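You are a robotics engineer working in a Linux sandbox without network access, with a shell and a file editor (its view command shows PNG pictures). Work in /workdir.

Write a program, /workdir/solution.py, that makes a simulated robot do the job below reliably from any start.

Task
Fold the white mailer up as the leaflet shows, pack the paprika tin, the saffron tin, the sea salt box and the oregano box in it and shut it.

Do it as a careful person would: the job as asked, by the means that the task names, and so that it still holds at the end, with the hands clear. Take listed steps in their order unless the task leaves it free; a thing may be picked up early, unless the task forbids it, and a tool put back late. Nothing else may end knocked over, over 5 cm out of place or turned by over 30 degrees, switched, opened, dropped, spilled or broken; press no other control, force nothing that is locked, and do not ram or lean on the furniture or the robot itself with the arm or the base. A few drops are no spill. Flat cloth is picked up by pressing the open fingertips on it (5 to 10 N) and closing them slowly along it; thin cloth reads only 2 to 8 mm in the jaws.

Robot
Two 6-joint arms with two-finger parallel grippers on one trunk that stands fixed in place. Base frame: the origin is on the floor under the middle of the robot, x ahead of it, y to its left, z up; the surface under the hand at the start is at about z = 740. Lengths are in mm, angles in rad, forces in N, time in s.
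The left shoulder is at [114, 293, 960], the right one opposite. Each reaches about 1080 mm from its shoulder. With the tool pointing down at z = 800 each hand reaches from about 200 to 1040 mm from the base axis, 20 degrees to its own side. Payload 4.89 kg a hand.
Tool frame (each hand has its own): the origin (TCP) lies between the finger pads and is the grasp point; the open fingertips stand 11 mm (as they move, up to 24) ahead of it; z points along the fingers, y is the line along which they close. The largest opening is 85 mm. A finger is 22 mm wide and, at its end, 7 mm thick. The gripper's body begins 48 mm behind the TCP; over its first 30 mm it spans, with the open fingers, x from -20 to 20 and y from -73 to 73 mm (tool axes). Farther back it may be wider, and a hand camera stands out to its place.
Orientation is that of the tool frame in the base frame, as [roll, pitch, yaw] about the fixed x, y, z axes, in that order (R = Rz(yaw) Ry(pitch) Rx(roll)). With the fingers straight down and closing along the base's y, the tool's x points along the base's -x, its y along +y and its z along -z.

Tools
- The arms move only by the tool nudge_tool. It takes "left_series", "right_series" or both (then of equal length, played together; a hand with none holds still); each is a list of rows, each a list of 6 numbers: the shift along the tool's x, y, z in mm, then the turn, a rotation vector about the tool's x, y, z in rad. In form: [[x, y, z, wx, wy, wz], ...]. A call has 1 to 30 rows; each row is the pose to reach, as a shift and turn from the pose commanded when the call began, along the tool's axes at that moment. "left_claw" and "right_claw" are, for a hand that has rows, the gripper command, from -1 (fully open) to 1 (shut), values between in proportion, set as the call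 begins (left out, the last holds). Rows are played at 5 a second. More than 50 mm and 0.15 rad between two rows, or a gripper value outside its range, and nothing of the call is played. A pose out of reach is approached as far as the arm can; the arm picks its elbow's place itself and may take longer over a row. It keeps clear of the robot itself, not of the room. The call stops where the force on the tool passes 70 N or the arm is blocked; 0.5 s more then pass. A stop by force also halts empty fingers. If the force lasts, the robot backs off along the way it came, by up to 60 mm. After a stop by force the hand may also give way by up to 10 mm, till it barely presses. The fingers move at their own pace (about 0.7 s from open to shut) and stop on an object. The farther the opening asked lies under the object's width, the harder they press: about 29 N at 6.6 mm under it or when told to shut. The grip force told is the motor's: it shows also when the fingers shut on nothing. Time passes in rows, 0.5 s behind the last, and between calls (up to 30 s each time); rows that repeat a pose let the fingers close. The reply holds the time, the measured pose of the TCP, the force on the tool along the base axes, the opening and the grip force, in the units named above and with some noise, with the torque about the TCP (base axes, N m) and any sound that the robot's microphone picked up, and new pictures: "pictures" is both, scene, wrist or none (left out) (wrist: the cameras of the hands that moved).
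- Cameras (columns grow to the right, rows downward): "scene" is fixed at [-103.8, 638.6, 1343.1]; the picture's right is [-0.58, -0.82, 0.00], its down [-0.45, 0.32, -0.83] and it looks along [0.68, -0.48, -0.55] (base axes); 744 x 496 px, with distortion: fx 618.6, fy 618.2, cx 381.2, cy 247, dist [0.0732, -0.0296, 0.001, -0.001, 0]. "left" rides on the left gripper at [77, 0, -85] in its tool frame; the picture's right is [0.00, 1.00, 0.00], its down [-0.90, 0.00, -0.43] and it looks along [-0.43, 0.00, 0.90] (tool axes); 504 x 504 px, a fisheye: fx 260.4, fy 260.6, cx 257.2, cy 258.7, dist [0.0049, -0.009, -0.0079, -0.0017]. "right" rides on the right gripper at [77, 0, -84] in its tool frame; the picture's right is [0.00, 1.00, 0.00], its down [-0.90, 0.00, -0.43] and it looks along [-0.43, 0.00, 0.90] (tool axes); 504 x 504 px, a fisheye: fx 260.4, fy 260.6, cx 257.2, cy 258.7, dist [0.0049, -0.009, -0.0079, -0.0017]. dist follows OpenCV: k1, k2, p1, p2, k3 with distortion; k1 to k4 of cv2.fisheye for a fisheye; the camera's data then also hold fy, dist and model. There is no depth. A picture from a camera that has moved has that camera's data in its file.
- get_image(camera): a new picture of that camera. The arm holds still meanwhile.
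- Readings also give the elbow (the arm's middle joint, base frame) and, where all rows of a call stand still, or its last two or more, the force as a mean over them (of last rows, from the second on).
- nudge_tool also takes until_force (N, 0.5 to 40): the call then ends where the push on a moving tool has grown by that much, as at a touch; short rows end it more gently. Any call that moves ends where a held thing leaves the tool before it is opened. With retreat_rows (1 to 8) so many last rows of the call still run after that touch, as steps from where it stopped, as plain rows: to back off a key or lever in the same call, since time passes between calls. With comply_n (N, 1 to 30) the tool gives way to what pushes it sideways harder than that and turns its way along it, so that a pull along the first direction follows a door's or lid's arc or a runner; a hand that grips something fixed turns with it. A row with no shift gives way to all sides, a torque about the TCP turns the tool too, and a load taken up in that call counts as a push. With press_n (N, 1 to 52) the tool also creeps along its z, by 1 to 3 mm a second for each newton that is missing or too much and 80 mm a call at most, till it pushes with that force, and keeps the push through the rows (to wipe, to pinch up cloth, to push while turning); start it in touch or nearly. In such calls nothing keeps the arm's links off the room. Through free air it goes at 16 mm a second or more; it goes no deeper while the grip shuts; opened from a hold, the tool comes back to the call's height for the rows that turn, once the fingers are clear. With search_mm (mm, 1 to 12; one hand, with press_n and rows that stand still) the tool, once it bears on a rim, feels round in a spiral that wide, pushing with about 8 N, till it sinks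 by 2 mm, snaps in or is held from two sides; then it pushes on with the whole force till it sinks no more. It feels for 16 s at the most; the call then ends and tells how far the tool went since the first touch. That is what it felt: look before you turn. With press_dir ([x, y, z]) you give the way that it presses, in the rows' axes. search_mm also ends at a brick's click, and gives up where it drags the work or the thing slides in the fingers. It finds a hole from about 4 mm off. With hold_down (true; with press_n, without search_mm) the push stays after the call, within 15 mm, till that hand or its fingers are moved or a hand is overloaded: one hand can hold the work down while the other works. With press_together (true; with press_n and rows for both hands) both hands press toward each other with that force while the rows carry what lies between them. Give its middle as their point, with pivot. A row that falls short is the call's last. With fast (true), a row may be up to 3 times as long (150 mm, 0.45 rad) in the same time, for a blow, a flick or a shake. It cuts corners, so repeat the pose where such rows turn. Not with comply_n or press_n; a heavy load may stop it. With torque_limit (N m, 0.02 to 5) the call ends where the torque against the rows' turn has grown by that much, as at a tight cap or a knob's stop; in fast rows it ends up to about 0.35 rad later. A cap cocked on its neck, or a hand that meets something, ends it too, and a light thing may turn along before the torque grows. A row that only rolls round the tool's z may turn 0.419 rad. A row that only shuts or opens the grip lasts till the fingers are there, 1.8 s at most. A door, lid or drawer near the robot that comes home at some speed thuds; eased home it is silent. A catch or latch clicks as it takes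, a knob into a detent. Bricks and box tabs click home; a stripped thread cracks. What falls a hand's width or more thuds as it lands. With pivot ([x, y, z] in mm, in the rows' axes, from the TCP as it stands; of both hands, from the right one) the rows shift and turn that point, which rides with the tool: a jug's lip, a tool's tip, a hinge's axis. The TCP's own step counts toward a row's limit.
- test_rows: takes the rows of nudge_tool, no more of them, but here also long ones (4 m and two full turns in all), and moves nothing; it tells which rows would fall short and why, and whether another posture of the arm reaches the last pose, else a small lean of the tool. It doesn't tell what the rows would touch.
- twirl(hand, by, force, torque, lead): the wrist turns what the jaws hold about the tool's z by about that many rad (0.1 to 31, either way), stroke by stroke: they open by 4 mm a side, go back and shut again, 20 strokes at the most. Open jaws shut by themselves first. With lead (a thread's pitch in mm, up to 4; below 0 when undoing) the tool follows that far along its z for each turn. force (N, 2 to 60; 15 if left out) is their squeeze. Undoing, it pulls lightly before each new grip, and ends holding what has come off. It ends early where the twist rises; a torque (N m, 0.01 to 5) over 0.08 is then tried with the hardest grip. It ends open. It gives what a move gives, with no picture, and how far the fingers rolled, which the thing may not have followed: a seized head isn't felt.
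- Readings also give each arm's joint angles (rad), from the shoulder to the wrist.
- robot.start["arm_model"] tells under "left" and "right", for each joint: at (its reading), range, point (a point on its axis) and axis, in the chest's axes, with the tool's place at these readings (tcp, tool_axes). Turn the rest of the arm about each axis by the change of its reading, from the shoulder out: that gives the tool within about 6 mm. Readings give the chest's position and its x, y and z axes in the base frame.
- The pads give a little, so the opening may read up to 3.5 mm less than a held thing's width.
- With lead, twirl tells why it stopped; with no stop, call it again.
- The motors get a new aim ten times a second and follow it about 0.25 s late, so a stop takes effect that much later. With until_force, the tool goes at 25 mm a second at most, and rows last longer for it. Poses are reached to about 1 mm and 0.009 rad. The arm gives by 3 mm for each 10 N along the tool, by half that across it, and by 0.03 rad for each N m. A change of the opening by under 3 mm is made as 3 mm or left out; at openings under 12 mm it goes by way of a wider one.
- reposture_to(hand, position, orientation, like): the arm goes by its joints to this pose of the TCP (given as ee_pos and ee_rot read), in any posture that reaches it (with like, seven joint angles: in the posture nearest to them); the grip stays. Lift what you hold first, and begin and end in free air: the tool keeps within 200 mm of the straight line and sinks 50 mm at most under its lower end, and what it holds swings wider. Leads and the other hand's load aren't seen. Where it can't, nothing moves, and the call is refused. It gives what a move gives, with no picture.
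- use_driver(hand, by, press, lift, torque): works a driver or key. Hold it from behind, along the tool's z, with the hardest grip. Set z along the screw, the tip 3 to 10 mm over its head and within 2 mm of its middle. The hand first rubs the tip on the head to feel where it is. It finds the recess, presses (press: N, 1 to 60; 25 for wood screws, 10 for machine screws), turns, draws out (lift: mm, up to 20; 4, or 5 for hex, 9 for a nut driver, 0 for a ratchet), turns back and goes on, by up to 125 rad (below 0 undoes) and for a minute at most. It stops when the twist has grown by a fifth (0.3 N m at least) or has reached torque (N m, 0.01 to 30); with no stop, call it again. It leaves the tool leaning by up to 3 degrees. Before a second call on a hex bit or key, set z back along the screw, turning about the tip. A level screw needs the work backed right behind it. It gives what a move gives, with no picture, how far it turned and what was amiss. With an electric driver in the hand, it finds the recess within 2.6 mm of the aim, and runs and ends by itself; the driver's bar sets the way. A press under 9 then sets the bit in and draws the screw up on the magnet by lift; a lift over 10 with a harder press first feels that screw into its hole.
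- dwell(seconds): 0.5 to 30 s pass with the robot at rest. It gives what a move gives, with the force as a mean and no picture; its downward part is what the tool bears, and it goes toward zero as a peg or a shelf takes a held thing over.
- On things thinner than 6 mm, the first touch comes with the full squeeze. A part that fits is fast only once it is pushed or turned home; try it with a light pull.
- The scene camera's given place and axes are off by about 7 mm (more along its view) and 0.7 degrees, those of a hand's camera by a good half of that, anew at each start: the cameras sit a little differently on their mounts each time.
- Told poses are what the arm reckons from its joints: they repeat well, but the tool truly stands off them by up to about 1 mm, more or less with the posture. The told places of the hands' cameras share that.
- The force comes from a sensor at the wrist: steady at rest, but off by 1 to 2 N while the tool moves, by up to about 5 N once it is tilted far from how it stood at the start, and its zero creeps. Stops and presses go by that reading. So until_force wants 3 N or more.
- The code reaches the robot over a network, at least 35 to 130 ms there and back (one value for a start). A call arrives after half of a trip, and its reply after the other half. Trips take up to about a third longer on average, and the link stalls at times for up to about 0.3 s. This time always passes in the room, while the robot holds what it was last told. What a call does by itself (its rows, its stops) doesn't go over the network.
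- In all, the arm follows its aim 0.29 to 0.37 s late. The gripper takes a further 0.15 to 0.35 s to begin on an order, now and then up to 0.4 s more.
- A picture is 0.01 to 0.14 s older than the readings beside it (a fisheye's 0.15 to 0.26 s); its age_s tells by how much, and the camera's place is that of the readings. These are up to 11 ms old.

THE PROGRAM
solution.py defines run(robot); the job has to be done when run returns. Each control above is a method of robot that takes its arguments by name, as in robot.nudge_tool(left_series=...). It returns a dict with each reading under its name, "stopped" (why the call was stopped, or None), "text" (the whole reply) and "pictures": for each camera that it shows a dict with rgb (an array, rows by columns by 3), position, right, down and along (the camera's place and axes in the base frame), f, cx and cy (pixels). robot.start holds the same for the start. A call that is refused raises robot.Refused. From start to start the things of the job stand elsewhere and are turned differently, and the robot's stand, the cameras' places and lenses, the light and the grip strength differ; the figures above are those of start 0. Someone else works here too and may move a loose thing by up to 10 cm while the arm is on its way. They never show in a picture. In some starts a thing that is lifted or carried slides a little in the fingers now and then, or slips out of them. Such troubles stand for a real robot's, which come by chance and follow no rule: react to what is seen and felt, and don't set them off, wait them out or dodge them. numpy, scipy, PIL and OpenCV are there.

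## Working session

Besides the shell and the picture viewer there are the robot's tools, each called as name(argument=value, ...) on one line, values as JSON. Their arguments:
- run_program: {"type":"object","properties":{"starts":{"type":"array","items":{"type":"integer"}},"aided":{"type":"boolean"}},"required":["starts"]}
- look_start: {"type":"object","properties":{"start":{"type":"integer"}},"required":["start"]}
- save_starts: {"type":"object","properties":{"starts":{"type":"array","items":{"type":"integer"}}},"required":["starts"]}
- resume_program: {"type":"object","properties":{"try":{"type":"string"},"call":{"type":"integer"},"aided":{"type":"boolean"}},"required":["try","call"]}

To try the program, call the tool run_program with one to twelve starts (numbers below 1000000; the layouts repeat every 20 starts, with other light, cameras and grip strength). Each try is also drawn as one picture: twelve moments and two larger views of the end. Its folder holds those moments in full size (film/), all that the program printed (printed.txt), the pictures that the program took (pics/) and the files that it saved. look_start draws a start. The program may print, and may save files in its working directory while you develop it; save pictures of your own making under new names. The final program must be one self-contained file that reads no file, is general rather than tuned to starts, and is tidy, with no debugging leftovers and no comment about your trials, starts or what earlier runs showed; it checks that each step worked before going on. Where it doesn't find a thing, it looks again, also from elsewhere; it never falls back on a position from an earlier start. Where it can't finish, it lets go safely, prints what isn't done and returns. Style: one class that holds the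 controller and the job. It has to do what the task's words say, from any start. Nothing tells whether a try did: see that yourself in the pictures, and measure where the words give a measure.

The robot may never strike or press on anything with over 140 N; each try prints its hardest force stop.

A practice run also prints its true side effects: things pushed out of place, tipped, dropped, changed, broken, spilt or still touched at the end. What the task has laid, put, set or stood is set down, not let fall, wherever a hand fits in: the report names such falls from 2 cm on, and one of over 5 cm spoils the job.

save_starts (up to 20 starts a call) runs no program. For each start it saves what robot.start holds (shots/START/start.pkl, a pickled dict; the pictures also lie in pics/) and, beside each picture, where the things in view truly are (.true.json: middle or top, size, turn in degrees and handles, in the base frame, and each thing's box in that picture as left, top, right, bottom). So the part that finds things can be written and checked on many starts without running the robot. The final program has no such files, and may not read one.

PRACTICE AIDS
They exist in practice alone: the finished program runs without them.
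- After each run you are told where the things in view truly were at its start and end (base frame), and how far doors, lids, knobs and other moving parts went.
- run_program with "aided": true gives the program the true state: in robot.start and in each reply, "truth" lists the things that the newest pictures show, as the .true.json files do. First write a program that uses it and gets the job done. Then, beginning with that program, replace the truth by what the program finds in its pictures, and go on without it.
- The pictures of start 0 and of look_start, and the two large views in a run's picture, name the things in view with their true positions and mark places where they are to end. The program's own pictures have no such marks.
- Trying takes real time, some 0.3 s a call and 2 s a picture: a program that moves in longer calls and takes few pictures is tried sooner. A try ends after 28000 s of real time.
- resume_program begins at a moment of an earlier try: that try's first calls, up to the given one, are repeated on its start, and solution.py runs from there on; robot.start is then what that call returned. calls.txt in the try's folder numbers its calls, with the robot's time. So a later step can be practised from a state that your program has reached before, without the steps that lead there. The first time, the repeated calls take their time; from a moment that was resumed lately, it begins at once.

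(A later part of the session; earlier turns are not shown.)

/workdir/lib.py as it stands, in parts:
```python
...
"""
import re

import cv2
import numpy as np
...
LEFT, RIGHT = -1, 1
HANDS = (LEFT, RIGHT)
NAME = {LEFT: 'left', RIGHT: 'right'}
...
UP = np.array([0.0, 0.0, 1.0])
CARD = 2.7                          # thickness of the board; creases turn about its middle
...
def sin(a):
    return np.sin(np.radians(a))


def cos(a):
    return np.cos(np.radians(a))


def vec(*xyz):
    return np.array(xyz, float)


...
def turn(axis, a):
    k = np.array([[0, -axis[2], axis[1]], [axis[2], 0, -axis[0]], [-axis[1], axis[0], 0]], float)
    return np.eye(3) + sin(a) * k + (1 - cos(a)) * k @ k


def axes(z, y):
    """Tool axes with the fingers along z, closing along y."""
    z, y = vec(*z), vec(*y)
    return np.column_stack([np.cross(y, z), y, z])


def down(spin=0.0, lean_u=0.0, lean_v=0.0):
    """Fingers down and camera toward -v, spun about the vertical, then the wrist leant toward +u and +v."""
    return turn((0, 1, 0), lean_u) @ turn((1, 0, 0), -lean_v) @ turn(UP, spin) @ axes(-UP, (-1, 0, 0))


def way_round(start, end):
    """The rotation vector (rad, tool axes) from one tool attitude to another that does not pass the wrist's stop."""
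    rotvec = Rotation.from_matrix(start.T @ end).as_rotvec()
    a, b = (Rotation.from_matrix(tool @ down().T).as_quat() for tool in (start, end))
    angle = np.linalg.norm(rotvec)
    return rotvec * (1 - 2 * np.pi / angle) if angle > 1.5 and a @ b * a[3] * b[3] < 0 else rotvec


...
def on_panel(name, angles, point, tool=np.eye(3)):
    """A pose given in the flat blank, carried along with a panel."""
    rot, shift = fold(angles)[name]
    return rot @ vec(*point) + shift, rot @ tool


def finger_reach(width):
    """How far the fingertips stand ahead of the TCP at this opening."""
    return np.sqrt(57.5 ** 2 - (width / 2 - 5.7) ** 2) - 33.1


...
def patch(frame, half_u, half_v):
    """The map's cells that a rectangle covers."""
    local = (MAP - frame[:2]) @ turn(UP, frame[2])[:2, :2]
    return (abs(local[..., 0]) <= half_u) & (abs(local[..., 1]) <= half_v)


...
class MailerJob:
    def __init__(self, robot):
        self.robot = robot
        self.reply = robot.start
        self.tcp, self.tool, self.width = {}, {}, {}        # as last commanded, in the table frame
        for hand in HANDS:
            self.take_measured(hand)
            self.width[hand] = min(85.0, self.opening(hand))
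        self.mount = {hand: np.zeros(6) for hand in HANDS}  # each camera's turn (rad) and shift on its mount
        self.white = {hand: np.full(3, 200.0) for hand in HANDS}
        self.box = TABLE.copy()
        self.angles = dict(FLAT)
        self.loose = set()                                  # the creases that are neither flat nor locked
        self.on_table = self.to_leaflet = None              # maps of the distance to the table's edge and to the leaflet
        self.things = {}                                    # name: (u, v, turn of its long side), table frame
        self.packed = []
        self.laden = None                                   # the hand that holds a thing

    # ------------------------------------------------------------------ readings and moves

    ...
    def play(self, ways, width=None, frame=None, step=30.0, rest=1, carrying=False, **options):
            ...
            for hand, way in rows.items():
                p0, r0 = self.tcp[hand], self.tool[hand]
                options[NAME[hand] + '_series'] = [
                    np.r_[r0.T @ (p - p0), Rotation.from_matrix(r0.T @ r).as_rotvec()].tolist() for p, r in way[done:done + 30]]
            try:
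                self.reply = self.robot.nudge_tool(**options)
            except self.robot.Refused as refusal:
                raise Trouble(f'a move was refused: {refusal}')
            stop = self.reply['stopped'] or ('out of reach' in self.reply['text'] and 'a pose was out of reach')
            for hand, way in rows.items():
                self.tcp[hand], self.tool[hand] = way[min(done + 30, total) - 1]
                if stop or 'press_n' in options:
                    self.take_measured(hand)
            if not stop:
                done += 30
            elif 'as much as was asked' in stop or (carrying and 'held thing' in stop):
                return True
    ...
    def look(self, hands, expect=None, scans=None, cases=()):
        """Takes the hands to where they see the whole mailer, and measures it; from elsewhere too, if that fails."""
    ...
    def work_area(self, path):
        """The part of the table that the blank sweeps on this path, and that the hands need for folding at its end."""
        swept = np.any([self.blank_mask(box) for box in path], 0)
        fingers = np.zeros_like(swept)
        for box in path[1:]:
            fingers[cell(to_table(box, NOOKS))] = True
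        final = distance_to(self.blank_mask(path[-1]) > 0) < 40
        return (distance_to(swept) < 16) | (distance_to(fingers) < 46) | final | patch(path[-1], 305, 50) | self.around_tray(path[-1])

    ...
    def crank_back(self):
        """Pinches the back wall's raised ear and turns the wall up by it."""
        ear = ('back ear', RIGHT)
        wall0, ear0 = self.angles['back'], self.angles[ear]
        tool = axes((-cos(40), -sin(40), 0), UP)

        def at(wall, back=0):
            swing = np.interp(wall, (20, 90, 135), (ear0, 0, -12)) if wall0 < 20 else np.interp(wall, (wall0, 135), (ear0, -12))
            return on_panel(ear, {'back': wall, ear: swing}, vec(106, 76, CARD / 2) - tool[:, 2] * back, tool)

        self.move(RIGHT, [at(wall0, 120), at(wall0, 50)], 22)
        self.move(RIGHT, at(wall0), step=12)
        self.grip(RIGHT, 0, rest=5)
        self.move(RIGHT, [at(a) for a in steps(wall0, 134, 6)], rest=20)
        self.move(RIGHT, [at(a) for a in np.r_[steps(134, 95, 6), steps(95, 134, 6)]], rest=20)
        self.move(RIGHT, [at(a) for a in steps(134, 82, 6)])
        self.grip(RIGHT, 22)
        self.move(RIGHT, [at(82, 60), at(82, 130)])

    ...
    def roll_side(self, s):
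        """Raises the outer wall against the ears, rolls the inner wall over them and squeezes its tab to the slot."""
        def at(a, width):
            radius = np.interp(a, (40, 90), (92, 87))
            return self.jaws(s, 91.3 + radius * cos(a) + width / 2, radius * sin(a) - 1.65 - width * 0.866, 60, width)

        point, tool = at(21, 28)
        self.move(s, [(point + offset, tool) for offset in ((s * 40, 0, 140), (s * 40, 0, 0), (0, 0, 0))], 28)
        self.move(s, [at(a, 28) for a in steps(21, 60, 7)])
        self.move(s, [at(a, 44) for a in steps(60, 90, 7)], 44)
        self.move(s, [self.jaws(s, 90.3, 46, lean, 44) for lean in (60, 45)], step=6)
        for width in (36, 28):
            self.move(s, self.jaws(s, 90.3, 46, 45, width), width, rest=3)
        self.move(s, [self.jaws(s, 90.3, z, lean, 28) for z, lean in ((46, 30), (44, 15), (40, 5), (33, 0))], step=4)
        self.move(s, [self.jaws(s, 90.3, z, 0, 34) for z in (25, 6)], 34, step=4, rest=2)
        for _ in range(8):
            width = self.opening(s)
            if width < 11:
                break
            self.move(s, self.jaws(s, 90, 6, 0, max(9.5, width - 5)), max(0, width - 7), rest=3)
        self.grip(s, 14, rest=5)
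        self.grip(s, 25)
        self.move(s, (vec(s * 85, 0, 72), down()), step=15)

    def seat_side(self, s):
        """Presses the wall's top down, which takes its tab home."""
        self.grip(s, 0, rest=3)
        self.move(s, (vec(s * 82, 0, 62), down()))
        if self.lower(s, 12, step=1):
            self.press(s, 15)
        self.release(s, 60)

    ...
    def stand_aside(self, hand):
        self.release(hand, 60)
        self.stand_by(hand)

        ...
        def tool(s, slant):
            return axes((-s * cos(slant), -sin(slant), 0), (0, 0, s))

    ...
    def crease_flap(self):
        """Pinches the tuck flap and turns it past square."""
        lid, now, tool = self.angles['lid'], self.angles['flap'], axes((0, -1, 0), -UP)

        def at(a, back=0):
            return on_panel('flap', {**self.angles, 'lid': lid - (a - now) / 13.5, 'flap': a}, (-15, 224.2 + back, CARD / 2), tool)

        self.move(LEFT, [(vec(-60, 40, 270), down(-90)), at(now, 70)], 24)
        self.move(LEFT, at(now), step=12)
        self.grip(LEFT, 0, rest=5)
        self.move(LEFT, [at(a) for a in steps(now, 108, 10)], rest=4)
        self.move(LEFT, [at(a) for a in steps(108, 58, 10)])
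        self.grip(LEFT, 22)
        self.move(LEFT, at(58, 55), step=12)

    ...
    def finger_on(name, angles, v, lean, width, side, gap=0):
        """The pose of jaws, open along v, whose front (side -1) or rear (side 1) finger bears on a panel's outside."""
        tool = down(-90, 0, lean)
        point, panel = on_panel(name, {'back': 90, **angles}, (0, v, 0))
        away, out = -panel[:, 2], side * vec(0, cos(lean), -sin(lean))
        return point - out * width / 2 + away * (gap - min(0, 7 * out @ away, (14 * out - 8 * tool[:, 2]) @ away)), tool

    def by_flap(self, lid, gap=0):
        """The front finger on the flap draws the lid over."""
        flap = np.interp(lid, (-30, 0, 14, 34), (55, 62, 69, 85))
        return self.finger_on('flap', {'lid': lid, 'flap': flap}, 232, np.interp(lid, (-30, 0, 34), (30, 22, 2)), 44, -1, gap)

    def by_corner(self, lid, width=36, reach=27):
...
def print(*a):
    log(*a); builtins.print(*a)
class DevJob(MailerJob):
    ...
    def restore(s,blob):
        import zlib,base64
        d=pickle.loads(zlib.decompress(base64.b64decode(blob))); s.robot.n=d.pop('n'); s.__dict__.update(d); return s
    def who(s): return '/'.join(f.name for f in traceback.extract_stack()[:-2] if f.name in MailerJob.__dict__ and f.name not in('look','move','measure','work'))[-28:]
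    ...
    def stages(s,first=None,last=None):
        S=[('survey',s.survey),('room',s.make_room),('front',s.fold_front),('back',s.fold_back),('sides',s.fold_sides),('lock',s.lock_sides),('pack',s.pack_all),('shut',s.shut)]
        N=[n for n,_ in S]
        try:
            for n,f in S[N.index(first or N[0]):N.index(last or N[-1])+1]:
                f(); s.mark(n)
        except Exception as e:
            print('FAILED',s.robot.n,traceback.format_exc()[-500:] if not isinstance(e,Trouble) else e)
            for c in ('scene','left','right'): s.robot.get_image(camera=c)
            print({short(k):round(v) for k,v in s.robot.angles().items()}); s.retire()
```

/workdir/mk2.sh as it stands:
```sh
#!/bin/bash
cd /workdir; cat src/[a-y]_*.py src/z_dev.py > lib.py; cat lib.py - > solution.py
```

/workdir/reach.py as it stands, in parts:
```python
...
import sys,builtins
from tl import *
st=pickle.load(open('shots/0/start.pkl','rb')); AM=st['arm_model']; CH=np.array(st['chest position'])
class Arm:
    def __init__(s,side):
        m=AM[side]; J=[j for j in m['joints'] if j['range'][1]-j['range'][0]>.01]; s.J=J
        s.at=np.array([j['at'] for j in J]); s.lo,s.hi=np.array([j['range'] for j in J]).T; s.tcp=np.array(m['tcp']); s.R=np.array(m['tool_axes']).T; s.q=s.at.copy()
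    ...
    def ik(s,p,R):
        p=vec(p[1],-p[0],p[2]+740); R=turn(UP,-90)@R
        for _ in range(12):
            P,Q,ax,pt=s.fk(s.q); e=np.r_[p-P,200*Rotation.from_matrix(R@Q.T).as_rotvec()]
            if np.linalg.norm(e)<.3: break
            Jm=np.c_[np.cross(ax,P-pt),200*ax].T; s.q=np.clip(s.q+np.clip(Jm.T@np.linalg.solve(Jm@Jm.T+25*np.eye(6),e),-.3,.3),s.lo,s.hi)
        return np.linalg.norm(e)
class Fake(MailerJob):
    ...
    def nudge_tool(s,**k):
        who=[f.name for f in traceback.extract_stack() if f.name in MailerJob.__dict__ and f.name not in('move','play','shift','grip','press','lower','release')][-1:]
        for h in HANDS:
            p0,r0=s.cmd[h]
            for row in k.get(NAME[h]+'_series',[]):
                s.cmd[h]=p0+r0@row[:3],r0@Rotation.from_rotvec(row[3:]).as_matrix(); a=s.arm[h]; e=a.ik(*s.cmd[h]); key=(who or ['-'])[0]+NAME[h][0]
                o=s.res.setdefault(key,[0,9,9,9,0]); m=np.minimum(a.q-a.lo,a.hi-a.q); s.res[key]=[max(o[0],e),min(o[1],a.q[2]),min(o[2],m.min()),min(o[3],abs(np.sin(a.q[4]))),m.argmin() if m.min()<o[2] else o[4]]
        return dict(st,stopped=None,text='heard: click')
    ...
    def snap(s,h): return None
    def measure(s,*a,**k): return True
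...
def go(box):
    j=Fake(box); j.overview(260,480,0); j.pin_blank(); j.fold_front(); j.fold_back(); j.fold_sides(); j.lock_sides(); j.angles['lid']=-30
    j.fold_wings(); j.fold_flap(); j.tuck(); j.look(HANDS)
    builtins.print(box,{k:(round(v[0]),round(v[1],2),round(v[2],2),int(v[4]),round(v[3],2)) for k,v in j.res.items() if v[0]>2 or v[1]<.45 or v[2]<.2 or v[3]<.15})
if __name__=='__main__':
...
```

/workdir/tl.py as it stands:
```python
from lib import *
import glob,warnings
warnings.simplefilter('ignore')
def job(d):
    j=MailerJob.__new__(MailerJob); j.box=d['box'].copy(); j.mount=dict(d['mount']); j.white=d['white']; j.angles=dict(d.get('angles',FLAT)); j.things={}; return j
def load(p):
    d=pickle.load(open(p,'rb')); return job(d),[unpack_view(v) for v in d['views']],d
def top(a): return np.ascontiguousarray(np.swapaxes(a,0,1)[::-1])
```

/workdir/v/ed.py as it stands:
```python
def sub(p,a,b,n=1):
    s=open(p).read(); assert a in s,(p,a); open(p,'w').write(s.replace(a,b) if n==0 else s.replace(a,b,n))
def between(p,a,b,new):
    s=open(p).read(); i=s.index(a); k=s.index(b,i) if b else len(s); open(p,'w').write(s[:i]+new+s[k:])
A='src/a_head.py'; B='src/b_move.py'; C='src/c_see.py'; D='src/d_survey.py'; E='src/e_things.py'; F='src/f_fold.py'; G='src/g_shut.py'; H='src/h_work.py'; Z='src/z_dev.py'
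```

```bash
cd /workdir && python3 - <<'EOF'
exec(open('v/ed.py').read())
sub('reach.py',"m=AM[side]; J=[j for j in m['joints'] if j['range'][1]-j['range'][0]>.01]; s.J=J","m=AM[side]; J=[dict(at=a,range=r,point=p,axis=x) for a,r,p,x in zip(m['at'],m['range'],m['point'],m['axis']) if r[1]-r[0]>.01]; s.J=J")
sub('reach.py',"from tl import *","from tl import *\nimport pickle,traceback")
EOF
./mk2.sh <<'EOF'
def run(robot): DevJob(robot).stages()
EOF
time python3 reach.py "[(0,v,0) for v in (380,430,480,530,555,575,600,630)]"; tail -30 runs/063_start7/log.txt; tail -20 runs/063_start7/printed.txt
```

```text
(0, 380, 0) {'crank_backr': (0, np.float64(1.42), np.float64(0.19), 2, np.float64(0.63)), 'turn_earr': (2, np.float64(2.4), np.float64(0.0), 2, np.float64(0.71)), 'turn_earl': (2, np.float64(2.4), np.float64(0.0), 2, np.float64(0.71))}
(0, 430, 0) {'turn_earr': (0, np.float64(2.27), np.float64(0.13), 2, np.float64(0.71)), 'turn_earl': (0, np.float64(2.27), np.float64(0.13), 2, np.float64(0.71))}
(0, 480, 0) {}
(0, 530, 0) {'crease_flapl': (0, np.float64(0.32), np.float64(0.29), 2, np.float64(0.83))}
(0, 555, 0) {'crease_flapl': (245, np.float64(0.03), np.float64(0.0), 2, np.float64(0.84)), 'tuckl': (0, np.float64(0.36), np.float64(0.32), 2, np.float64(0.93))}
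(0, 575, 0) {'crank_backr': (0, np.float64(0.36), np.float64(0.32), 2, np.float64(0.64)), 'lookl': (666, np.float64(0.81), np.float64(0.0), 2, np.float64(0.18)), 'crease_flapl': (677, np.float64(0.03), np.float64(0.0), 1, np.float64(0.07)), 'tuckl': (590, np.float64(0.03), np.float64(0.0), 3, np.float64(0.93))}
(0, 600, 0) {'stand_byr': (0, np.float64(1.12), np.float64(0.03), 3, np.float64(0.77)), 'lookr': (314, np.float64(0.03), np.float64(0.0), 3, np.float64(0.69)), 'priser': (11, np.float64(1.17), np.float64(0.0), 3, np.float64(0.93)), 'crank_backr': (617, np.float64(0.03), np.float64(0.0), 1, np.float64(0.64)), 'turn_earr': (95, np.float64(0.99), np.float64(0.0), 3, np.float64(0.71)), 'lift_sider': (33, np.float64(1.19), np.float64(0.0), 3, np.float64(0.64)), 'holdr': (12, np.float64(0.99), np.float64(0.0), 3, np.float64(0.87)), 'lookl': (699, np.float64(0.66), np.float64(0.0), 2, np.float64(0.65)), 'stand_asider': (0, np.float64(1.04), np.float64(0.07), 3, np.float64(0.96)), 'roll_sider': (95, np.float64(0.91), np.float64(0.0), 3, np.float64(0.5)), 'seat_sider': (114, np.float64(0.83), np.float64(0.0), 3, np.float64(1.0)), 'crease_wingsr': (510, np.float64(0.03), np.float64(0.0), 3, np.float64(0.79)), 'crease_flapl': (724, np.float64(0.03), np.float64(0.0), 2, np.float64(0.04)), 'tuckl': (881, np.float64(0.45), np.float64(0.0), 2, np.float64(0.08)), 'tuckr': (456, np.float64(0.03), np.float64(0.0), 3, np.float64(0.68))}
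(0, 630, 0) {'stand_byr': (0, np.float64(0.99), np.float64(0.0), 3, np.float64(0.77)), 'lookr': (335, np.float64(0.03), np.float64(0.0), 3, np.float64(0.69)), 'priser': (31, np.float64(1.04), np.float64(0.0), 3, np.float64(0.93)), 'crank_backr': (652, np.float64(0.03), np.float64(0.0), 2, np.float64(0.64)), 'turn_earr': (92, np.float64(0.82), np.float64(0.0), 3, np.float64(0.71)), 'lift_sider': (39, np.float64(1.06), np.float64(0.0), 3, np.float64(0.64)), 'holdr': (36, np.float64(0.84), np.float64(0.0), 3, np.float64(0.87)), 'lookl': (590, np.float64(1.5), np.float64(0.0), 3, np.float64(0.07)), 'stand_asider': (2, np.float64(0.9), np.float64(0.0), 3, np.float64(0.95)), 'roll_sider': (108, np.float64(0.74), np.float64(0.0), 3, np.float64(0.5)), 'seat_sider': (138, np.float64(0.63), np.float64(0.0), 3, np.float64(1.0)), 'crease_wingsr': (532, np.float64(0.03), np.float64(0.0), 3, np.float64(0.79)), 'crease_flapl': (731, np.float64(0.03), np.float64(0.0), 1, np.float64(0.42)), 'tuckl': (649, np.float64(2.23), np.float64(0.3), 2, np.float64(0.07)), 'tuckr': (498, np.float64(0.03), np.float64(0.0), 3, np.float64(0.68))}
== sides call 172 t=408 real=428
175 lock_sides/lock_side q=0.93 box=0,573,-1
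188 k_sides/lock_side/draw_walls q=0.84 box=-0,572,-1 ERR[-1.5 -0.5 -0.3] F=89 B=88 Lo=33 LFe=84 Ro=39 RBe=83 RFe=84
198 ck_sides/lock_side/roll_side STOP stopped in row 4 (right hand): the held thing left the tool; the commanded pose is now the measured 
206 k_side/seat_side/lower/shift heard: click
213 lock_sides/lock_side q=0.90 box=-2,572,-1 LFe=80 Ro=90 RBe=89 RFe=89
220 es/lock_side/hold_floor/hold q=0.79 box=-1,572,-1
231 ck_sides/lock_side/roll_side STOP stopped in row 4 (left hand): the held thing left the tool; the commanded pose is now the measured o
245 lock_sides/lock_side q=0.84 box=-2,573,-1 Lo=88 Lt=94(70) Li=85(108) LBe=89 LFe=89
== lock call 245 t=556 real=573
255 pack_all/pack pick paprika tin True [-304.  530.  -18.] 40.0
257 pack_all/pack/put_in/glance q=0.91 box=-3,574,-1 ERR[-2.1  0.3 -0.4] Lt=94(70) Li=85(108)
264 packed paprika tin True [-29.   1.] 1 (array([-28.,  -1.,  12.]), 179)
272 pack_all/pack pick saffron tin True [264. 672.   0.] 36.0
274 pack_all/pack/put_in/glance q=0.87 box=-22,572,-1 ERR[-1.3 -1.   0. ] Li=85(64)
277 pack_all/pack/put_in/glance q=0.69 box=-21,573,-1 Lt=94(55) Li=85(64)
284 packed saffron tin True [29.  7.] 1 (array([29.,  3., 20.]), -1)
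292 pack_all/pack pick sea salt box True [342. 507.   8.] 40.0
294 pack_all/pack/put_in/glance q=0.86 box=-22,572,-1 ERR[-1.5 -1.2  0.1]
301 packed sea salt box True [29.  2.] 1 (array([28.,  2., 31.]), 179)
309 pack_all/pack pick oregano box True [-390.  683.  -61.] 39.1
311 pack_all/pack/put_in/glance q=0.80 box=-23,574,-1 ERR[-2.   0.4 -0.4] Lo=90(51) Lt=94(55) Li=85(64) LBe=89(85) LFe=89(85)
318 packed oregano box True [-25.  -0.] -1 (array([-25.,  -2.,  31.]), 178)
== pack call 318 t=689 real=683
321 shut/fold_wings q=0.74 box=-21,573,-1 Lt=94(55) Li=85(64) LFe=89(85)
338 shut/fold_wings q=0.75 box=-22,574,-1 Lt=94(55) Li=85(64) LFe=89(85) Lw=94 Rw=92
345 shut/fold_flap/hold q=0.77 box=-21,574,-1
FAILED 346 the arm was stopped: a pose was out of reach
{'Rt': 95, 'RFe': 90, 'Ro': 90, 'Ri': 84, 'RBe': 90, 'Rw': 93, 'T': 0, 'F': 88, 'B': 88, 'lid': -30, 'Lw': 94, 'LFe': 85, 'Li': 64}
352 retire/grip/shift OFF right 1.5 [ 75. -20.  59.] [-2. -3. 28.]
=survey:18 =room:54 =front:70 =back:102 =sides:172 245 lock_sides/lock_side q=0.84 box=-2,573,-1 Lo=88 Lt=94(70) Li=85(108) LBe=89 LFe=89
=lock:245 257 pack_all/pack/put_in/glance q=0.91 box=-3,574,-1 ERR[-2.1  0.3 -0.4] Lt=94(70) Li=85(108)
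274 pack_all/pack/put_in/glance q=0.87 box=-22,572,-1 ERR[-1.3 -1.   0. ] Li=85(64)
277 pack_all/pack/put_in/glance q=0.69 box=-21,573,-1 Lt=94(55) Li=85(64)
311 pack_all/pack/put_in/glance q=0.80 box=-23,574,-1 ERR[-2.   0.4 -0.4] Lo=90(51) Lt=94(55) Li=85(64) LBe=89(85) LFe=89(85)
=pack:318 321 shut/fold_wings q=0.74 box=-21,573,-1 Lt=94(55) Li=85(64) LFe=89(85)
338 shut/fold_wings q=0.75 box=-22,574,-1 Lt=94(55) Li=85(64) LFe=89(85) Lw=94 Rw=92
FAILED 346 the arm was stopped: a pose was out of reach
{'Rt': 95, 'RFe': 90, 'Ro': 90, 'Ri': 84, 'RBe': 90, 'Rw': 93, 'T': 0, 'F': 88, 'B': 88, 'lid': -30, 'Lw': 94, 'LFe': 85, 'Li': 64}
352 retire/grip/shift OFF right 1.5 [ 75. -20.  59.] [-2. -3. 28.]
real	0m20.064s
user	0m18.819s
sys	0m0.105s
```

```bash
cd /workdir && python3 - <<'EOF'
exec(open('v/ed.py').read())
sub('reach.py',"e=a.ik(*s.cmd[h]); key","q0=a.q.copy(); e=a.ik(*s.cmd[h]); a.q=q0 if e>3 else a.q; key")
sub('reach.py',"(round(v[0]),round(v[1],2),round(v[2],2),int(v[4]),round(v[3],2))","f'{v[0]:.0f} el{v[1]:.2f} m{v[2]:.2f}j{v[4]} s{v[3]:.2f}'")
sub(G,"""        lid, now, tool = self.angles['lid'], self.angles['flap'], axes((0, -1, 0), -UP)

        def at(a, back=0):
            return on_panel('flap', {**self.angles, 'lid': lid - (a - now) / 13.5, 'flap': a}, (-15, 224.2 + back, CARD / 2), tool)
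""","""        lid, now, tool = self.angles['lid'], self.angles['flap'], axes((sin(40), -cos(40), 0), -UP)

        def at(a, back=0):
            angles = {**self.angles, 'lid': lid - (a - now) / 13.5, 'flap': a}
            return on_panel('flap', angles, vec(-5, 227, CARD / 2) - tool[:, 2] * back, tool)
""")
EOF
./mk2.sh <<'EOF'
def run(robot): DevJob(robot).stages()
EOF
time python3 reach.py "[(0,v,0) for v in (430,480,555,575,590,605,630)]"; python3 - <<'EOF'
import pickle,glob
for i in range(20):
    try:
        st=pickle.load(open(f'/workdir/shots/{i}/start.pkl','rb')); print(i,st['chest position'],end='; ')
    except Exception as e: print(i,e)
EOF
```

```text
(0, 430, 0) {'turn_earr': '0 el2.27 m0.13j2 s0.71', 'turn_earl': '0 el2.27 m0.13j2 s0.71'}
(0, 480, 0) {}
(0, 555, 0) {'tuckl': '0 el0.36 m0.32j2 s0.93'}
(0, 575, 0) {'crank_backr': '0 el0.36 m0.32j2 s0.64', 'tuckl': '78 el0.09 m0.05j2 s0.93'}
(0, 590, 0) {'crank_backr': '29 el0.38 m0.35j2 s0.64', 'tuckl': '554 el0.24 m0.21j2 s0.93'}
(0, 605, 0) {'crank_backr': '504 el0.09 m0.06j2 s0.64', 'tuckl': '552 el0.09 m0.06j2 s0.93'}
(0, 630, 0) {'crank_backr': '512 el0.28 m0.25j2 s0.64', 'tuckl': '560 el0.16 m0.12j2 s0.93', 'tuckr': '0 el0.38 m0.34j2 s0.68'}
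0 [0.1, -0.1, 960.0]; 1 [0.0, 0.1, 959.9]; 2 [0.2, -0.1, 960.0]; 3 [-0.1, 0.0, 960.1]; 4 [-0.1, -0.0, 960.1]; 5 [0.0, 0.2, 959.9]; 6 [-0.0, -0.1, 960.0]; 7 [0.0, -0.0, 960.1]; 8 [0.0, -0.0, 960.0]; 9 [-0.3, 0.0, 960.1]; 10 [-0.2, 0.1, 960.1]; 11 [-0.0, -0.0, 959.9]; 12 [0.2, 0.2, 960.0]; 13 [-0.2, -0.0, 960.2]; 14 [0.0, 0.0, 960.1]; 15 [0.0, 0.0, 960.0]; 16 [0.1, 0.0, 959.9]; 17 [-0.1, -0.2, 959.9]; 18 [-0.2, 0.0, 960.1]; 19 [-0.0, -0.2, 960.1]; 
real	0m12.941s
user	0m12.661s
sys	0m0.092s
```

```bash
cd /workdir && cat > t10.py <<'EOF'
from reach import *
def margin(h,tip,tool,w,vs=range(500,760,5)):
    """largest box v at which the pose is reachable with elbow>0.25"""
    a=Arm(NAME[h]); best=None
    p0=vec(h*250,480,300); r0=down()
    tcp=tip-tool[:,2]*finger_reach(w)+(0,450,0); rv=way_round(r0,tool)
    for k in np.linspace(0,1,30): a.ik(p0+(tcp-p0)*k,r0@Rotation.from_rotvec(rv*k).as_matrix())
    for v in range(450,760,5):
        e=a.ik(tcp+(0,v-450,0),tool)
        if e>2 or a.q[2]<.25: break
        best=v
    return best
j=Fake((0,0,0))
for a in (-30,-20,-10,0,14):
    p,t=j.by_flap(a,15); print('flap',a,margin(LEFT,p,t,44),margin(LEFT,p+(0,-10,55),t,44),[ (margin(LEFT,p,t@turn((0,1,0),r),44),margin(LEFT,p+(0,-10,50),t@turn((0,1,0),r),44)) for r in (-25,-15,15,25)])
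ear=('back ear',1)
for sl in (40,30,20):
  tool=axes((-cos(sl),-sin(sl),0),UP)
  for wall,sw in ((0,50),(0,70),(20,70),(40,50),(60,30),(90,0)):
    print(sl,wall,sw,[margin(RIGHT,*on_panel(ear,{'back':wall,ear:sw},vec(106,76,1.35)-tool[:,2]*b,tool),22) for b in (120,80,50,0)])
EOF
python3 t10.py
```

```text
flap -30 570 560 [(645, 640), (615, 610), (530, 520), (505, 495)]
flap -20 605 595 [(675, 670), (645, 640), (560, 550), (535, 525)]
flap -10 640 630 [(710, 705), (685, 675), (595, 585), (570, 560)]
flap 0 675 665 [(750, 745), (720, 710), (635, 625), (605, 595)]
flap 14 755 740 [(755, 755), (755, 755), (710, 700), (680, 670)]
40 0 50 [605, 630, 650, 680]
40 0 70 [590, 615, 635, 670]
40 20 70 [715, 735, 750, 755]
40 40 50 [755, 755, 755, 755]
40 60 30 [755, 755, 755, 755]
40 90 0 [755, 755, 755, 755]
30 0 50 [675, 695, 710, 735]
30 0 70 [655, 675, 695, 720]
30 20 70 [755, 755, 755, 755]
30 40 50 [755, 755, 755, 755]
30 60 30 [755, 755, 755, 755]
30 90 0 [755, 755, 755, 755]
20 0 50 [745, 755, 755, 755]
20 0 70 [720, 740, 750, 755]
20 20 70 [755, 755, 755, 755]
20 40 50 [755, 755, 755, 755]
20 60 30 [755, 755, 755, 755]
20 90 0 [755, 755, 755, 755]
```

```bash
cd /workdir && python3 - <<'EOF'
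exec(open('v/ed.py').read())
sub(G,"""        return self.finger_on('flap', {'lid': lid, 'flap': flap}, 232, np.interp(lid, (-30, 0, 34), (30, 22, 2)), 44, -1, gap)
""","""        point, tool = self.finger_on('flap', {'lid': lid, 'flap': flap}, 232, np.interp(lid, (-30, 0, 34), (30, 22, 2)), 44, -1, gap)
        return point, tool @ turn((0, 1, 0), np.interp(lid, (-30, 0), (-18, 0)))       # the slant spares the arm's reach
""")
sub(F,"[at(wall0, 120), at(wall0, 50)]","[at(wall0, 90), at(wall0, 50)]")
sub(B,"""            elif 'held thing' in stop and (row := re.search(r'row (\\d+)', stop)):
                done += int(row.group(1))       # a panel has sprung out of the fingers, which does no harm
""","""            elif 'held thing' in stop:          # a panel has sprung out of the fingers, which does no harm
                gaps = [[np.linalg.norm(p - self.tcp[hand]) + 200 * np.linalg.norm(r - self.tool[hand])
                         for p, r in way[done:done + 30]] for hand, way in rows.items()]
                done += int(np.sum(gaps, 0).argmin())
""")
sub(A,"import re\n\n","")
sub(E,"patch(path[-1], 305, 50)","patch(path[-1], 385, 55)")
sub(F,"((s * 40, 0, 140), (s * 40, 0, 0), (0, 0, 0))","((s * 30, 0, 140), (s * 30, 0, 0), (0, 0, 0))")
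sub(Z,"            print('FAILED',s.robot.n,","            print('FAILED',s.robot.n,[l for l in s.reply['text'].split('\\n') if 'reach' in l],")
EOF
sed -n 186,250p runs/063_start7/calls.txt | cut -c1-200; ls runs/063_start7 | head -80
```

```text
186 433.1 s nudge_tool
187 433.2 s get_image
188 433.2 s get_image
189 439.2 s nudge_tool
190 441.3 s nudge_tool
191 443.2 s nudge_tool
192 445.6 s nudge_tool
193 447.1 s nudge_tool
194 448.6 s nudge_tool
195 452.4 s nudge_tool
196 455.2 s nudge_tool
197 456.8 s nudge_tool
198 459.1 s nudge_tool
199 460.6 s nudge_tool
200 462.1 s nudge_tool
201 464.5 s nudge_tool
202 466.6 s nudge_tool
203 468.6 s nudge_tool
204 470.5 s nudge_tool
205 471.7 s nudge_tool
206 474.2 s nudge_tool
207 476.4 s nudge_tool
208 478.9 s nudge_tool
209 481.4 s nudge_tool
210 484.0 s nudge_tool
211 487.5 s nudge_tool
212 487.6 s get_image
213 487.6 s get_image
214 492.0 s nudge_tool
215 495.3 s nudge_tool
216 497.7 s nudge_tool
217 500.2 s nudge_tool
218 502.6 s nudge_tool
219 502.6 s get_image
220 502.7 s get_image
221 507.7 s nudge_tool
222 509.8 s nudge_tool
223 511.7 s nudge_tool
224 514.1 s nudge_tool
225 515.6 s nudge_tool
226 517.1 s nudge_tool
227 520.3 s nudge_tool
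228 523.0 s nudge_tool
229 525.2 s nudge_tool
230 526.8 s nudge_tool
231 528.6 s nudge_tool
232 530.1 s nudge_tool
233 532.1 s nudge_tool
234 534.6 s nudge_tool
235 536.5 s nudge_tool
236 538.5 s nudge_tool
237 539.6 s nudge_tool
238 541.8 s nudge_tool
239 544.0 s nudge_tool
240 546.6 s nudge_tool
241 549.1 s nudge_tool
242 552.0 s nudge_tool
243 555.6 s nudge_tool
244 555.6 s get_image
245 555.7 s get_image
246 558.7 s nudge_tool
247 561.4 s nudge_tool
248 563.8 s nudge_tool
249 563.8 s get_image
250 565.6 s nudge_tool
calls.txt
film
film.png
log.txt
m033.pkl
m046.pkl
m054.pkl
m070.pkl
m081.pkl
m089.pkl
m102.pkl
m110.pkl
m119.pkl
m128.pkl
m135.pkl
m144.pkl
m153.pkl
m163.pkl
m170.pkl
m175.pkl
m188.pkl
m213.pkl
m220.pkl
m245.pkl
m257.pkl
m274.pkl
m277.pkl
m294.pkl
m311.pkl
m321.pkl
m338.pkl
m345.pkl
pics
printed.txt
s018.pkl
s022.pkl
s033.pkl
s046.pkl
s249.pkl
s251.pkl
s264.pkl
s268.pkl
s284.pkl
s288.pkl
s301.pkl
s305.pkl
s318.pkl
solution.py
state_back.pkl
state_front.pkl
state_lock.pkl
state_pack.pkl
state_room.pkl
state_sides.pkl
state_survey.pkl
survey.pkl
```

```bash
cd /workdir && cat blob.py; python3 blob.py 063_start7 m220 > v/blob; (cat v/blob; cat <<EOF
def run(robot):
    j=DevJob(robot).restore(BLOB); j.trace=('roll_side','seat_side'); j.peek=('Lo','Lt','Li','F','B','LFe','LBe')
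    j.measure([j.snap(s) for s in HANDS]); j.roll_side(LEFT); j.seat_side(LEFT); j.stand_aside(RIGHT); j.look([LEFT])
EOF
) | ./mk2.sh
```

```text
"""blob.py run file  -> prints BLOB=... for a resume at that state (measure dumps are re-measured)"""
import sys,zlib,base64
from tl import *
run,f=sys.argv[1:3]; run=glob.glob(f'runs/{run}*')[0]; d=pickle.load(open(f'{run}/{f}.pkl','rb'))
if 'views' in d:
    j=MailerJob.__new__(MailerJob); j.__dict__.update(d); j.measure([unpack_view(v) for v in d['views']],d['scans'],d.get('cases',()))
    d={k:getattr(j,k) for k in DevJob.STATE}; d['n']=int(f[1:])
if d['on_table'] is None:
    r=pickle.load(open(glob.glob(f'runs/{sys.argv[3]}*/state_room.pkl')[0] if len(sys.argv)>3 else f'{run}/state_room.pkl','rb')); d.update(on_table=r['on_table'],to_leaflet=r['to_leaflet'])
for k in ('on_table','to_leaflet'): d[k]=d[k].round().astype(np.float32)
print("BLOB=%r"%base64.b64encode(zlib.compress(pickle.dumps(d))).decode()); print('call',d['n'],file=sys.stderr)Traceback (most recent call last):
  File "/workdir/blob.py", line 11, in <module>
    print("BLOB=%r"%base64.b64encode(zlib.compress(pickle.dumps(d))).decode()); print('call',d['n'],file=sys.stderr)
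                                                                                ~~~~~^^^^^^^^^^^^^^^^^^^^^^^^^^^^^^^
TypeError: print() got an unexpected keyword argument 'file'
```

resume_program(try="063_start7", call=220, aided=true)

```text
start 7: the program ran to its end; ended at 562 s after 49 calls; force stops 0; side effects: none; picture: runs/064_start7/film.png
truly, at the start (base frame, mm): white mailer middle [652.0, 24.0, 741.0], turned -99.0 degrees; paprika tin middle [540.0, 337.0, 749.0], turned 152.0 degrees; white mailer inside top [656.0, 23.0, 743.0], turned -99.0 degrees; saffron tin middle [654.0, -232.0, 748.0], turned -51.0 degrees; sea salt box middle [507.0, -342.0, 749.0], turned -172.0 degrees; oregano box middle [683.0, 389.0, 749.0], turned 119.0 degrees; white mailer right inner wall middle [626.0, -148.0, 741.0], turned to -0.0 degrees (shut 90.0, open 0.0); white mailer right wall top middle [631.0, -119.0, 741.0], turned to -0.0 degrees (shut 90.0, open 0.0); white mailer right outer wall middle [635.0, -90.0, 741.0], turned to -0.0 degrees (shut 90.0, open 0.0); white mailer right back ear middle [712.0, -93.0, 741.0], turned to 0.0 degrees (shut 90.0, open 0.0); white mailer right front ear middle [561.0, -71.0, 741.0], turned to -0.0 degrees (shut 90.0, open 0.0); white mailer right lid wing middle [791.0, -94.0, 741.0], turned to 0.0 degrees (shut 90.0, open 0.0); white mailer left inner wall middle [678.0, 196.0, 741.0], turned to -0.0 degrees (shut 90.0, open 0.0); white mailer left front ear middle [593.0, 142.0, 741.0], turned to -0.0 degrees (shut 90.0, open 0.0); white mailer left wall top middle [674.0, 167.0, 741.0], turned to -0.0 degrees (shut 90.0, open 0.0); white mailer left outer wall middle [669.0, 138.0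, 741.0], turned to -0.0 degrees (shut 90.0, open 0.0)
truly, at the end (base frame, mm): white mailer middle [573.0, 1.0, 741.0], turned -91.0 degrees; paprika tin middle [535.0, 322.0, 749.0], turned 155.0 degrees; white mailer inside top [577.0, 1.0, 743.0], turned -91.0 degrees; saffron tin middle [674.0, -264.0, 748.0], turned 0.0 degrees; sea salt box middle [507.0, -342.0, 749.0], turned -172.0 degrees; oregano box middle [683.0, 389.0, 749.0], turned 119.0 degrees; white mailer left lid wing middle [651.0, 97.0, 839.0], turned to -0.0 degrees (shut 90.0, open 0.0); white mailer left wall top middle [574.0, 86.0, 794.0], turned to 94.5 degrees (shut 90.0, open 0.0); white mailer tuck flap middle [685.0, 0.0, 901.0], turned to -0.0 degrees (shut 90.0, open 0.0); white mailer lid middle [650.0, 0.0, 838.0], turned to -28.5 degrees (shut 90.0, open 0.0); white mailer left inner wall middle [574.0, 83.0, 768.0], turned to 84.7 degrees (shut 90.0, open 0.0); white mailer left outer wall middle [574.0, 90.0, 768.0], turned to 89.5 degrees (shut 90.0, open 0.0); white mailer front wall middle [522.0, 2.0, 768.0], turned to 89.3 degrees (shut 90.0, open 0.0); white mailer back wall middle [625.0, 1.0, 768.0], turned to 89.2 degrees (shut 90.0, open 0.0); white mailer right wall top middle [573.0, -84.0, 794.0], turned to 94.0 degrees (shut 90.0, open 0.0); white mailer right lid wing middle [649.0, -96.0, 839.0], turned to 0.0 degrees (shut 90.0, open 0.0)
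truly, parts that move: white mailer right inner wall turns from 90 (shut) to 0 (open) degrees: -0 at the start, -0 to 109.2 on the way, 85.2 at the end; white mailer right wall top turns from 90 (shut) to 0 (open) degrees: -0 at the start, -0 to 99.5 on the way, 94 at the end; white mailer right outer wall turns from 90 (shut) to 0 (open) degrees: -0 at the start, -0.1 to 90.5 on the way, 89.5 at the end; white mailer right back ear turns from 90 (shut) to 0 (open) degrees: 0 at the start, -11.7 to 141.9 on the way, 89.4 at the end; white mailer right front ear turns from 90 (shut) to 0 (open) degrees: -0 at the start, -0 to 148.9 on the way, 89.4 at the end; white mailer right lid wing turns from 90 (shut) to 0 (open) degrees: 0 at the start, 0 to 0 on the way, 0 at the end; white mailer left inner wall turns from 90 (shut) to 0 (open) degrees: -0 at the start, -0 to 109.6 on the way, 84.7 at the end; white mailer left front ear turns from 90 (shut) to 0 (open) degrees: -0 at the start, -0 to 147.5 on the way, 89.4 at the end
   224 roll_side l -184.8,-0.4,19.8 F -0.3,-2.7,-0.9 w28 Li=14 F=88 B=88 Lt=1 Lo=34
   226 roll_side l -143.8,-0.3,64.3 F -0.7,-3.4,-0.9 w28 Li=14 Lt=2 F=88 B=88 Lo=56
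   228 roll_side l -103.0,-0.2,67.3 F -1.3,-2.9,-0.7 w44 Li=16 Lt=3 Lo=84 F=88 LBe=89
   230 roll_side l -76.1,0.6,63.5 F -2.1,-1.1,1.2 w44 Lt=23 Li=32 Lo=90 LBe=90 LFe=90
   232 roll_side l -78.1,0.2,60.3 F -0.5,-2.2,3.0 w36 Lt=25 Li=34 Lo=90 LBe=90 LFe=90
   234 roll_side l -81.2,0.3,58.4 F 0.0,-2.3,4.0 w29 Lt=28 Li=34 Lo=90 LBe=90 LFe=90
   236 roll_side l -76.3,0.2,34.3 F 1.4,0.3,2.8 w29 Lt=99 Li=36 Lo=90 LBe=90 LFe=90
   238 roll_side l -74.4,0.2,7.6 F -0.1,0.8,4.0 w34 Li=56 Lo=89 Lt=99 LFe=89 LBe=89
   241 roll_side l -76.9,0.1,7.1 F -3.8,-0.7,2.4 w27 Li=66 Lo=90 Lt=94 LFe=89 LBe=89
   243 roll_side l -79.8,0.3,7.4 F -2.4,1.1,4.5 w21 Li=86 Lo=89 Lt=81 LFe=89 LBe=89
   246 roll_side l -82.8,0.2,6.7 F -3.9,0.5,1.9 w14 Li=103 Lo=89 Lt=71 LFe=89 LBe=89
   248 roll_side l -85.5,0.3,6.5 F -2.0,-0.3,2.5 w10 Li=110 Lo=90 Lt=70 LFe=90 LBe=90
   250 ide/grip/shift l -85.3,-0.2,5.9 F -0.4,0.2,1.1 w14 Lo=90 Li=102 Lt=77 LFe=89 LBe=89
   252 ide/grip/shift l -84.9,-0.2,5.9 F -0.2,0.3,0.3 w24 Li=102 Lo=90 Lt=77 LFe=89 LBe=89
   254 roll_side l -84.9,0.5,72.2 F 0.8,0.0,0.2 w24 Lt=78 F=88 Li=102 Lo=90 B=88
   256 ide/grip/shift l -85.0,-0.0,71.9 F 0.5,-0.3,0.2 w0 Lt=78 F=88 Li=101 Lo=90 B=88
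   258 seat_side l -82.2,0.1,61.7 F 0.5,0.0,0.3 w0 Lt=78 Li=101 Lo=90 F=88 LFe=89
   260 de/lower/shift l -82.1,0.1,57.3 F -0.0,0.2,0.4 w0 Lt=80 Li=99 Lo=90 LFe=89 LBe=89
   262 eat_side/press l -81.4,0.4,55.4 F 0.2,-3.1,12.8 w0 Lt=94 Li=85 Lo=90 LFe=90 LBe=90
   264 /release/shift l -82.1,-0.0,109.6 F 0.7,-0.5,-0.0 w0 F=89 B=89 Lt=94 Li=85
269  q=0.61 box=-2,573,-1 Lo=23(90) Lt=1(94) Li=15(85) LBe=88 LFe=89
```

```bash
cd /workdir && sed -i 's/^print("BLOB/import builtins; print=builtins.print\nprint("BLOB/' blob.py && grep -n click runs/064_start7/log.txt; grep -c click runs/06[123]*/log.txt; python3 - <<'EOF'
exec(open('v/ed.py').read())
sub(B,"""        self.laden = None                                   # the hand that holds a thing
""","""        self.laden = None                                   # the hand that holds a thing
        self.clicks = 0                                     # heard so far
""")
sub(B,"""            stop = self.reply['stopped'] or""","""            self.clicks += 'click' in self.reply['text']
            stop = self.reply['stopped'] or""")
EOF
(cat v/blob; cat <<EOF
import inspect
def run(robot):
    j=DevJob(robot).restore(BLOB); j.trace=('seat_side',); j.peek=('Lo','Lt','Li')
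    j.measure([j.snap(s) for s in HANDS])
    op=j.opening
    j.opening=lambda h: (9 if op(h)<17 and j.who().endswith('roll_side') or op(h)<17 and j.weak else op(h))
    j.weak=True
    j.roll_side(LEFT); j.opening=op; j.seat_side(LEFT); print('clicks',j.clicks, j.reply.keys())
    j.trace=('seat_side','roll_side')
    j.roll_side(LEFT); j.seat_side(LEFT); print('clicks',j.clicks)
EOF
) | ./mk2.sh
```

```text
19:259 seat_side/lower/shift heard: click
runs/061_start19/log.txt:0
runs/061_start3/log.txt:2
runs/062_start18/log.txt:2
runs/062_start19/log.txt:2
runs/063_start11/log.txt:2
runs/063_start13/log.txt:2
runs/063_start2/log.txt:0
runs/063_start7/log.txt:1
runs/063_start8/log.txt:0
```

resume_program(try="063_start7", call=220, aided=true)

```text
start 7: the program ran to its end; ended at 593 s after 67 calls; force stops 0; side effects: kit box is still touched; picture: runs/065_start7/film.png
truly, at the start (base frame, mm): white mailer middle [652.0, 24.0, 741.0], turned -99.0 degrees; paprika tin middle [540.0, 337.0, 749.0], turned 152.0 degrees; white mailer inside top [656.0, 23.0, 743.0], turned -99.0 degrees; saffron tin middle [654.0, -232.0, 748.0], turned -51.0 degrees; sea salt box middle [507.0, -342.0, 749.0], turned -172.0 degrees; oregano box middle [683.0, 389.0, 749.0], turned 119.0 degrees; white mailer right inner wall middle [626.0, -148.0, 741.0], turned to -0.0 degrees (shut 90.0, open 0.0); white mailer right wall top middle [631.0, -119.0, 741.0], turned to -0.0 degrees (shut 90.0, open 0.0); white mailer right outer wall middle [635.0, -90.0, 741.0], turned to -0.0 degrees (shut 90.0, open 0.0); white mailer right back ear middle [712.0, -93.0, 741.0], turned to 0.0 degrees (shut 90.0, open 0.0); white mailer right front ear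 middle [561.0, -71.0, 741.0], turned to -0.0 degrees (shut 90.0, open 0.0); white mailer right lid wing middle [791.0, -94.0, 741.0], turned to 0.0 degrees (shut 90.0, open 0.0); white mailer left inner wall middle [678.0, 196.0, 741.0], turned to -0.0 degrees (shut 90.0, open 0.0); white mailer left front ear middle [593.0, 142.0, 741.0], turned to -0.0 degrees (shut 90.0, open 0.0); white mailer left wall top middle [674.0, 167.0, 741.0], turned to -0.0 degrees (shut 90.0, open 0.0); white mailer left outer wall middle [669.0, 138.0, 741.0], turned to -0.0 degrees (shut 90.0, open 0.0)
truly, at the end (base frame, mm): white mailer middle [574.0, 1.0, 741.0], turned -90.0 degrees; paprika tin middle [531.0, 306.0, 749.0], turned 166.0 degrees; white mailer inside top [578.0, 1.0, 743.0], turned -90.0 degrees; saffron tin middle [674.0, -264.0, 748.0], turned 0.0 degrees; sea salt box middle [507.0, -342.0, 749.0], turned -172.0 degrees; oregano box middle [683.0, 389.0, 749.0], turned 119.0 degrees; white mailer right inner wall middle [574.0, -80.0, 768.0], turned to 85.2 degrees (shut 90.0, open 0.0); white mailer right outer wall middle [573.0, -87.0, 768.0], turned to 89.5 degrees (shut 90.0, open 0.0); white mailer right wall top middle [573.0, -84.0, 794.0], turned to 94.0 degrees (shut 90.0, open 0.0); white mailer front wall middle [523.0, 2.0, 768.0], turned to 89.5 degrees (shut 90.0, open 0.0); white mailer back wall middle [626.0, 1.0, 768.0], turned to 89.4 degrees (shut 90.0, open 0.0); white mailer left wall top middle [575.0, 86.0, 794.0], turned to 94.2 degrees (shut 90.0, open 0.0); white mailer left lid wing middle [652.0, 97.0, 839.0], turned to -0.0 degrees (shut 90.0, open 0.0); white mailer left inner wall middle [575.0, 83.0, 768.0], turned to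 85.0 degrees (shut 90.0, open 0.0); white mailer left outer wall middle [575.0, 90.0, 768.0], turned to 89.5 degrees (shut 90.0, open 0.0); white mailer lid middle [651.0, 0.0, 838.0], turned to -28.5 degrees (shut 90.0, open 0.0)
truly, parts that move: white mailer right inner wall turns from 90 (shut) to 0 (open) degrees: -0 at the start, -0 to 85.2 on the way, 85.2 at the end; white mailer right wall top turns from 90 (shut) to 0 (open) degrees: -0 at the start, -0 to 94.1 on the way, 94 at the end; white mailer right outer wall turns from 90 (shut) to 0 (open) degrees: -0 at the start, -0 to 89.5 on the way, 89.5 at the end; white mailer right back ear turns from 90 (shut) to 0 (open) degrees: 0 at the start, 0 to 89.4 on the way, 89.4 at the end; white mailer right front ear turns from 90 (shut) to 0 (open) degrees: -0 at the start, -0 to 89.4 on the way, 89.4 at the end; white mailer right lid wing turns from 90 (shut) to 0 (open) degrees: 0 at the start, 0 to 0 on the way, 0 at the end; white mailer left inner wall turns from 90 (shut) to 0 (open) degrees: -0 at the start, -0 to 99 on the way, 85 at the end; white mailer left front ear turns from 90 (shut) to 0 (open) degrees: -0 at the start, -0 to 90.1 on the way, 89.4 at the end
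   239 ide/grip/shift l -85.1,0.1,71.6 F 0.1,-0.1,-0.0 w0 Lt=80 Li=99 Lo=90
   241 seat_side l -82.4,0.2,62.4 F -0.1,0.1,0.8 w0 Lt=80 Li=99 Lo=90
   243 de/lower/shift l -82.7,-0.1,57.1 F 0.1,0.3,0.5 w0 Lt=80 Li=99 Lo=90
   245 eat_side/press l -81.6,0.1,55.0 F 0.6,-2.8,12.8 w0 Lt=94 Li=85 Lo=90
   247 /release/shift l -82.2,-0.6,109.1 F 0.3,0.0,0.0 w0 Lt=95 Li=85 Lo=90
clicks 1 dict_keys(['stopped', 'text', 'time_s', 'left_ee_pos', 'left_ee_rot', 'left_force', 'left_mean force', 'left_wrist_torque', 'left_width', 'left_grip_force', 'left_joint angles', 'left_elbow', 'right_ee_pos', 'right_ee_rot', 'right_force', 'right_mean force', 'right_still pressing with', 'right_wrist_torque', 'right_width', 'right_grip_force', 'right_joint angles', 'right_elbow', "left joints allow a turn about the tool's z of", 'chest position', 'chest axes', 'truth', 'pictures'])
   249 roll_side l -184.1,0.3,19.2 F -0.6,-2.3,-0.9 w28 Lo=90 Lt=95 Li=85
   251 roll_side l -143.6,0.4,63.9 F -0.1,-3.4,-0.5 w28 Lt=95 Lo=90 Li=85
   253 roll_side l -102.3,0.3,67.0 F -0.7,-2.8,-1.0 w44 Lt=95 Lo=90 Li=85
   255 roll_side l -74.9,0.6,62.7 F -0.1,-1.7,-0.6 w44 Lt=95 Lo=90 Li=85
   257 roll_side l -77.7,0.7,58.6 F -0.2,-2.2,-0.4 w36 Lt=94 Lo=90 Li=85
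   259 roll_side l -80.7,0.6,56.4 F 0.1,-2.4,-0.6 w28 Lt=94 Lo=90 Li=85
   261 roll_side l -76.5,0.4,33.2 F -0.3,0.5,0.2 w28 Lt=92 Li=87 Lo=90
   263 roll_side l -73.4,0.8,6.5 F -0.4,0.0,0.7 w34 Li=88 Lo=90 Lt=91
   265 roll_side l -76.4,0.5,6.2 F -2.6,1.7,0.7 w28 Li=88 Lo=90 Lt=91
   267 roll_side l -79.5,0.5,5.9 F -3.3,-0.1,0.6 w21 Li=88 Lo=90 Lt=91
   269 roll_side l -82.5,0.1,6.1 F -2.8,-1.0,0.4 w15 Li=88 Lo=90 Lt=91
   271 roll_side l -85.4,0.0,6.2 F -2.5,0.2,0.0 w10 Li=90 Lo=90 Lt=91
   273 ide/grip/shift l -84.6,0.3,6.3 F -0.0,0.1,-0.3 w14 Li=89 Lo=90 Lt=90
   275 ide/grip/shift l -84.9,0.3,6.0 F 0.5,0.4,0.0 w25 Li=89 Lo=90 Lt=90
   277 roll_side l -84.9,1.0,72.1 F 0.6,0.2,0.1 w25 Lt=90 Li=89 Lo=90
   279 ide/grip/shift l -84.9,0.7,72.3 F 0.5,0.1,0.1 w0 Lt=90 Li=89 Lo=90
   281 seat_side l -82.1,0.6,62.3 F 0.8,0.1,0.3 w0 Lt=90 Li=89 Lo=90
   283 de/lower/shift l -82.3,0.4,56.4 F 0.6,-0.3,0.3 w0 Lt=90 Li=89 Lo=90
   285 eat_side/press l -81.4,0.2,55.2 F 0.5,-4.2,13.8 w0 Lt=94 Li=85 Lo=90
   287 /release/shift l -81.3,0.6,109.3 F 0.5,0.3,-0.1 w0 Lt=94 Li=85 Lo=90
clicks 1
```

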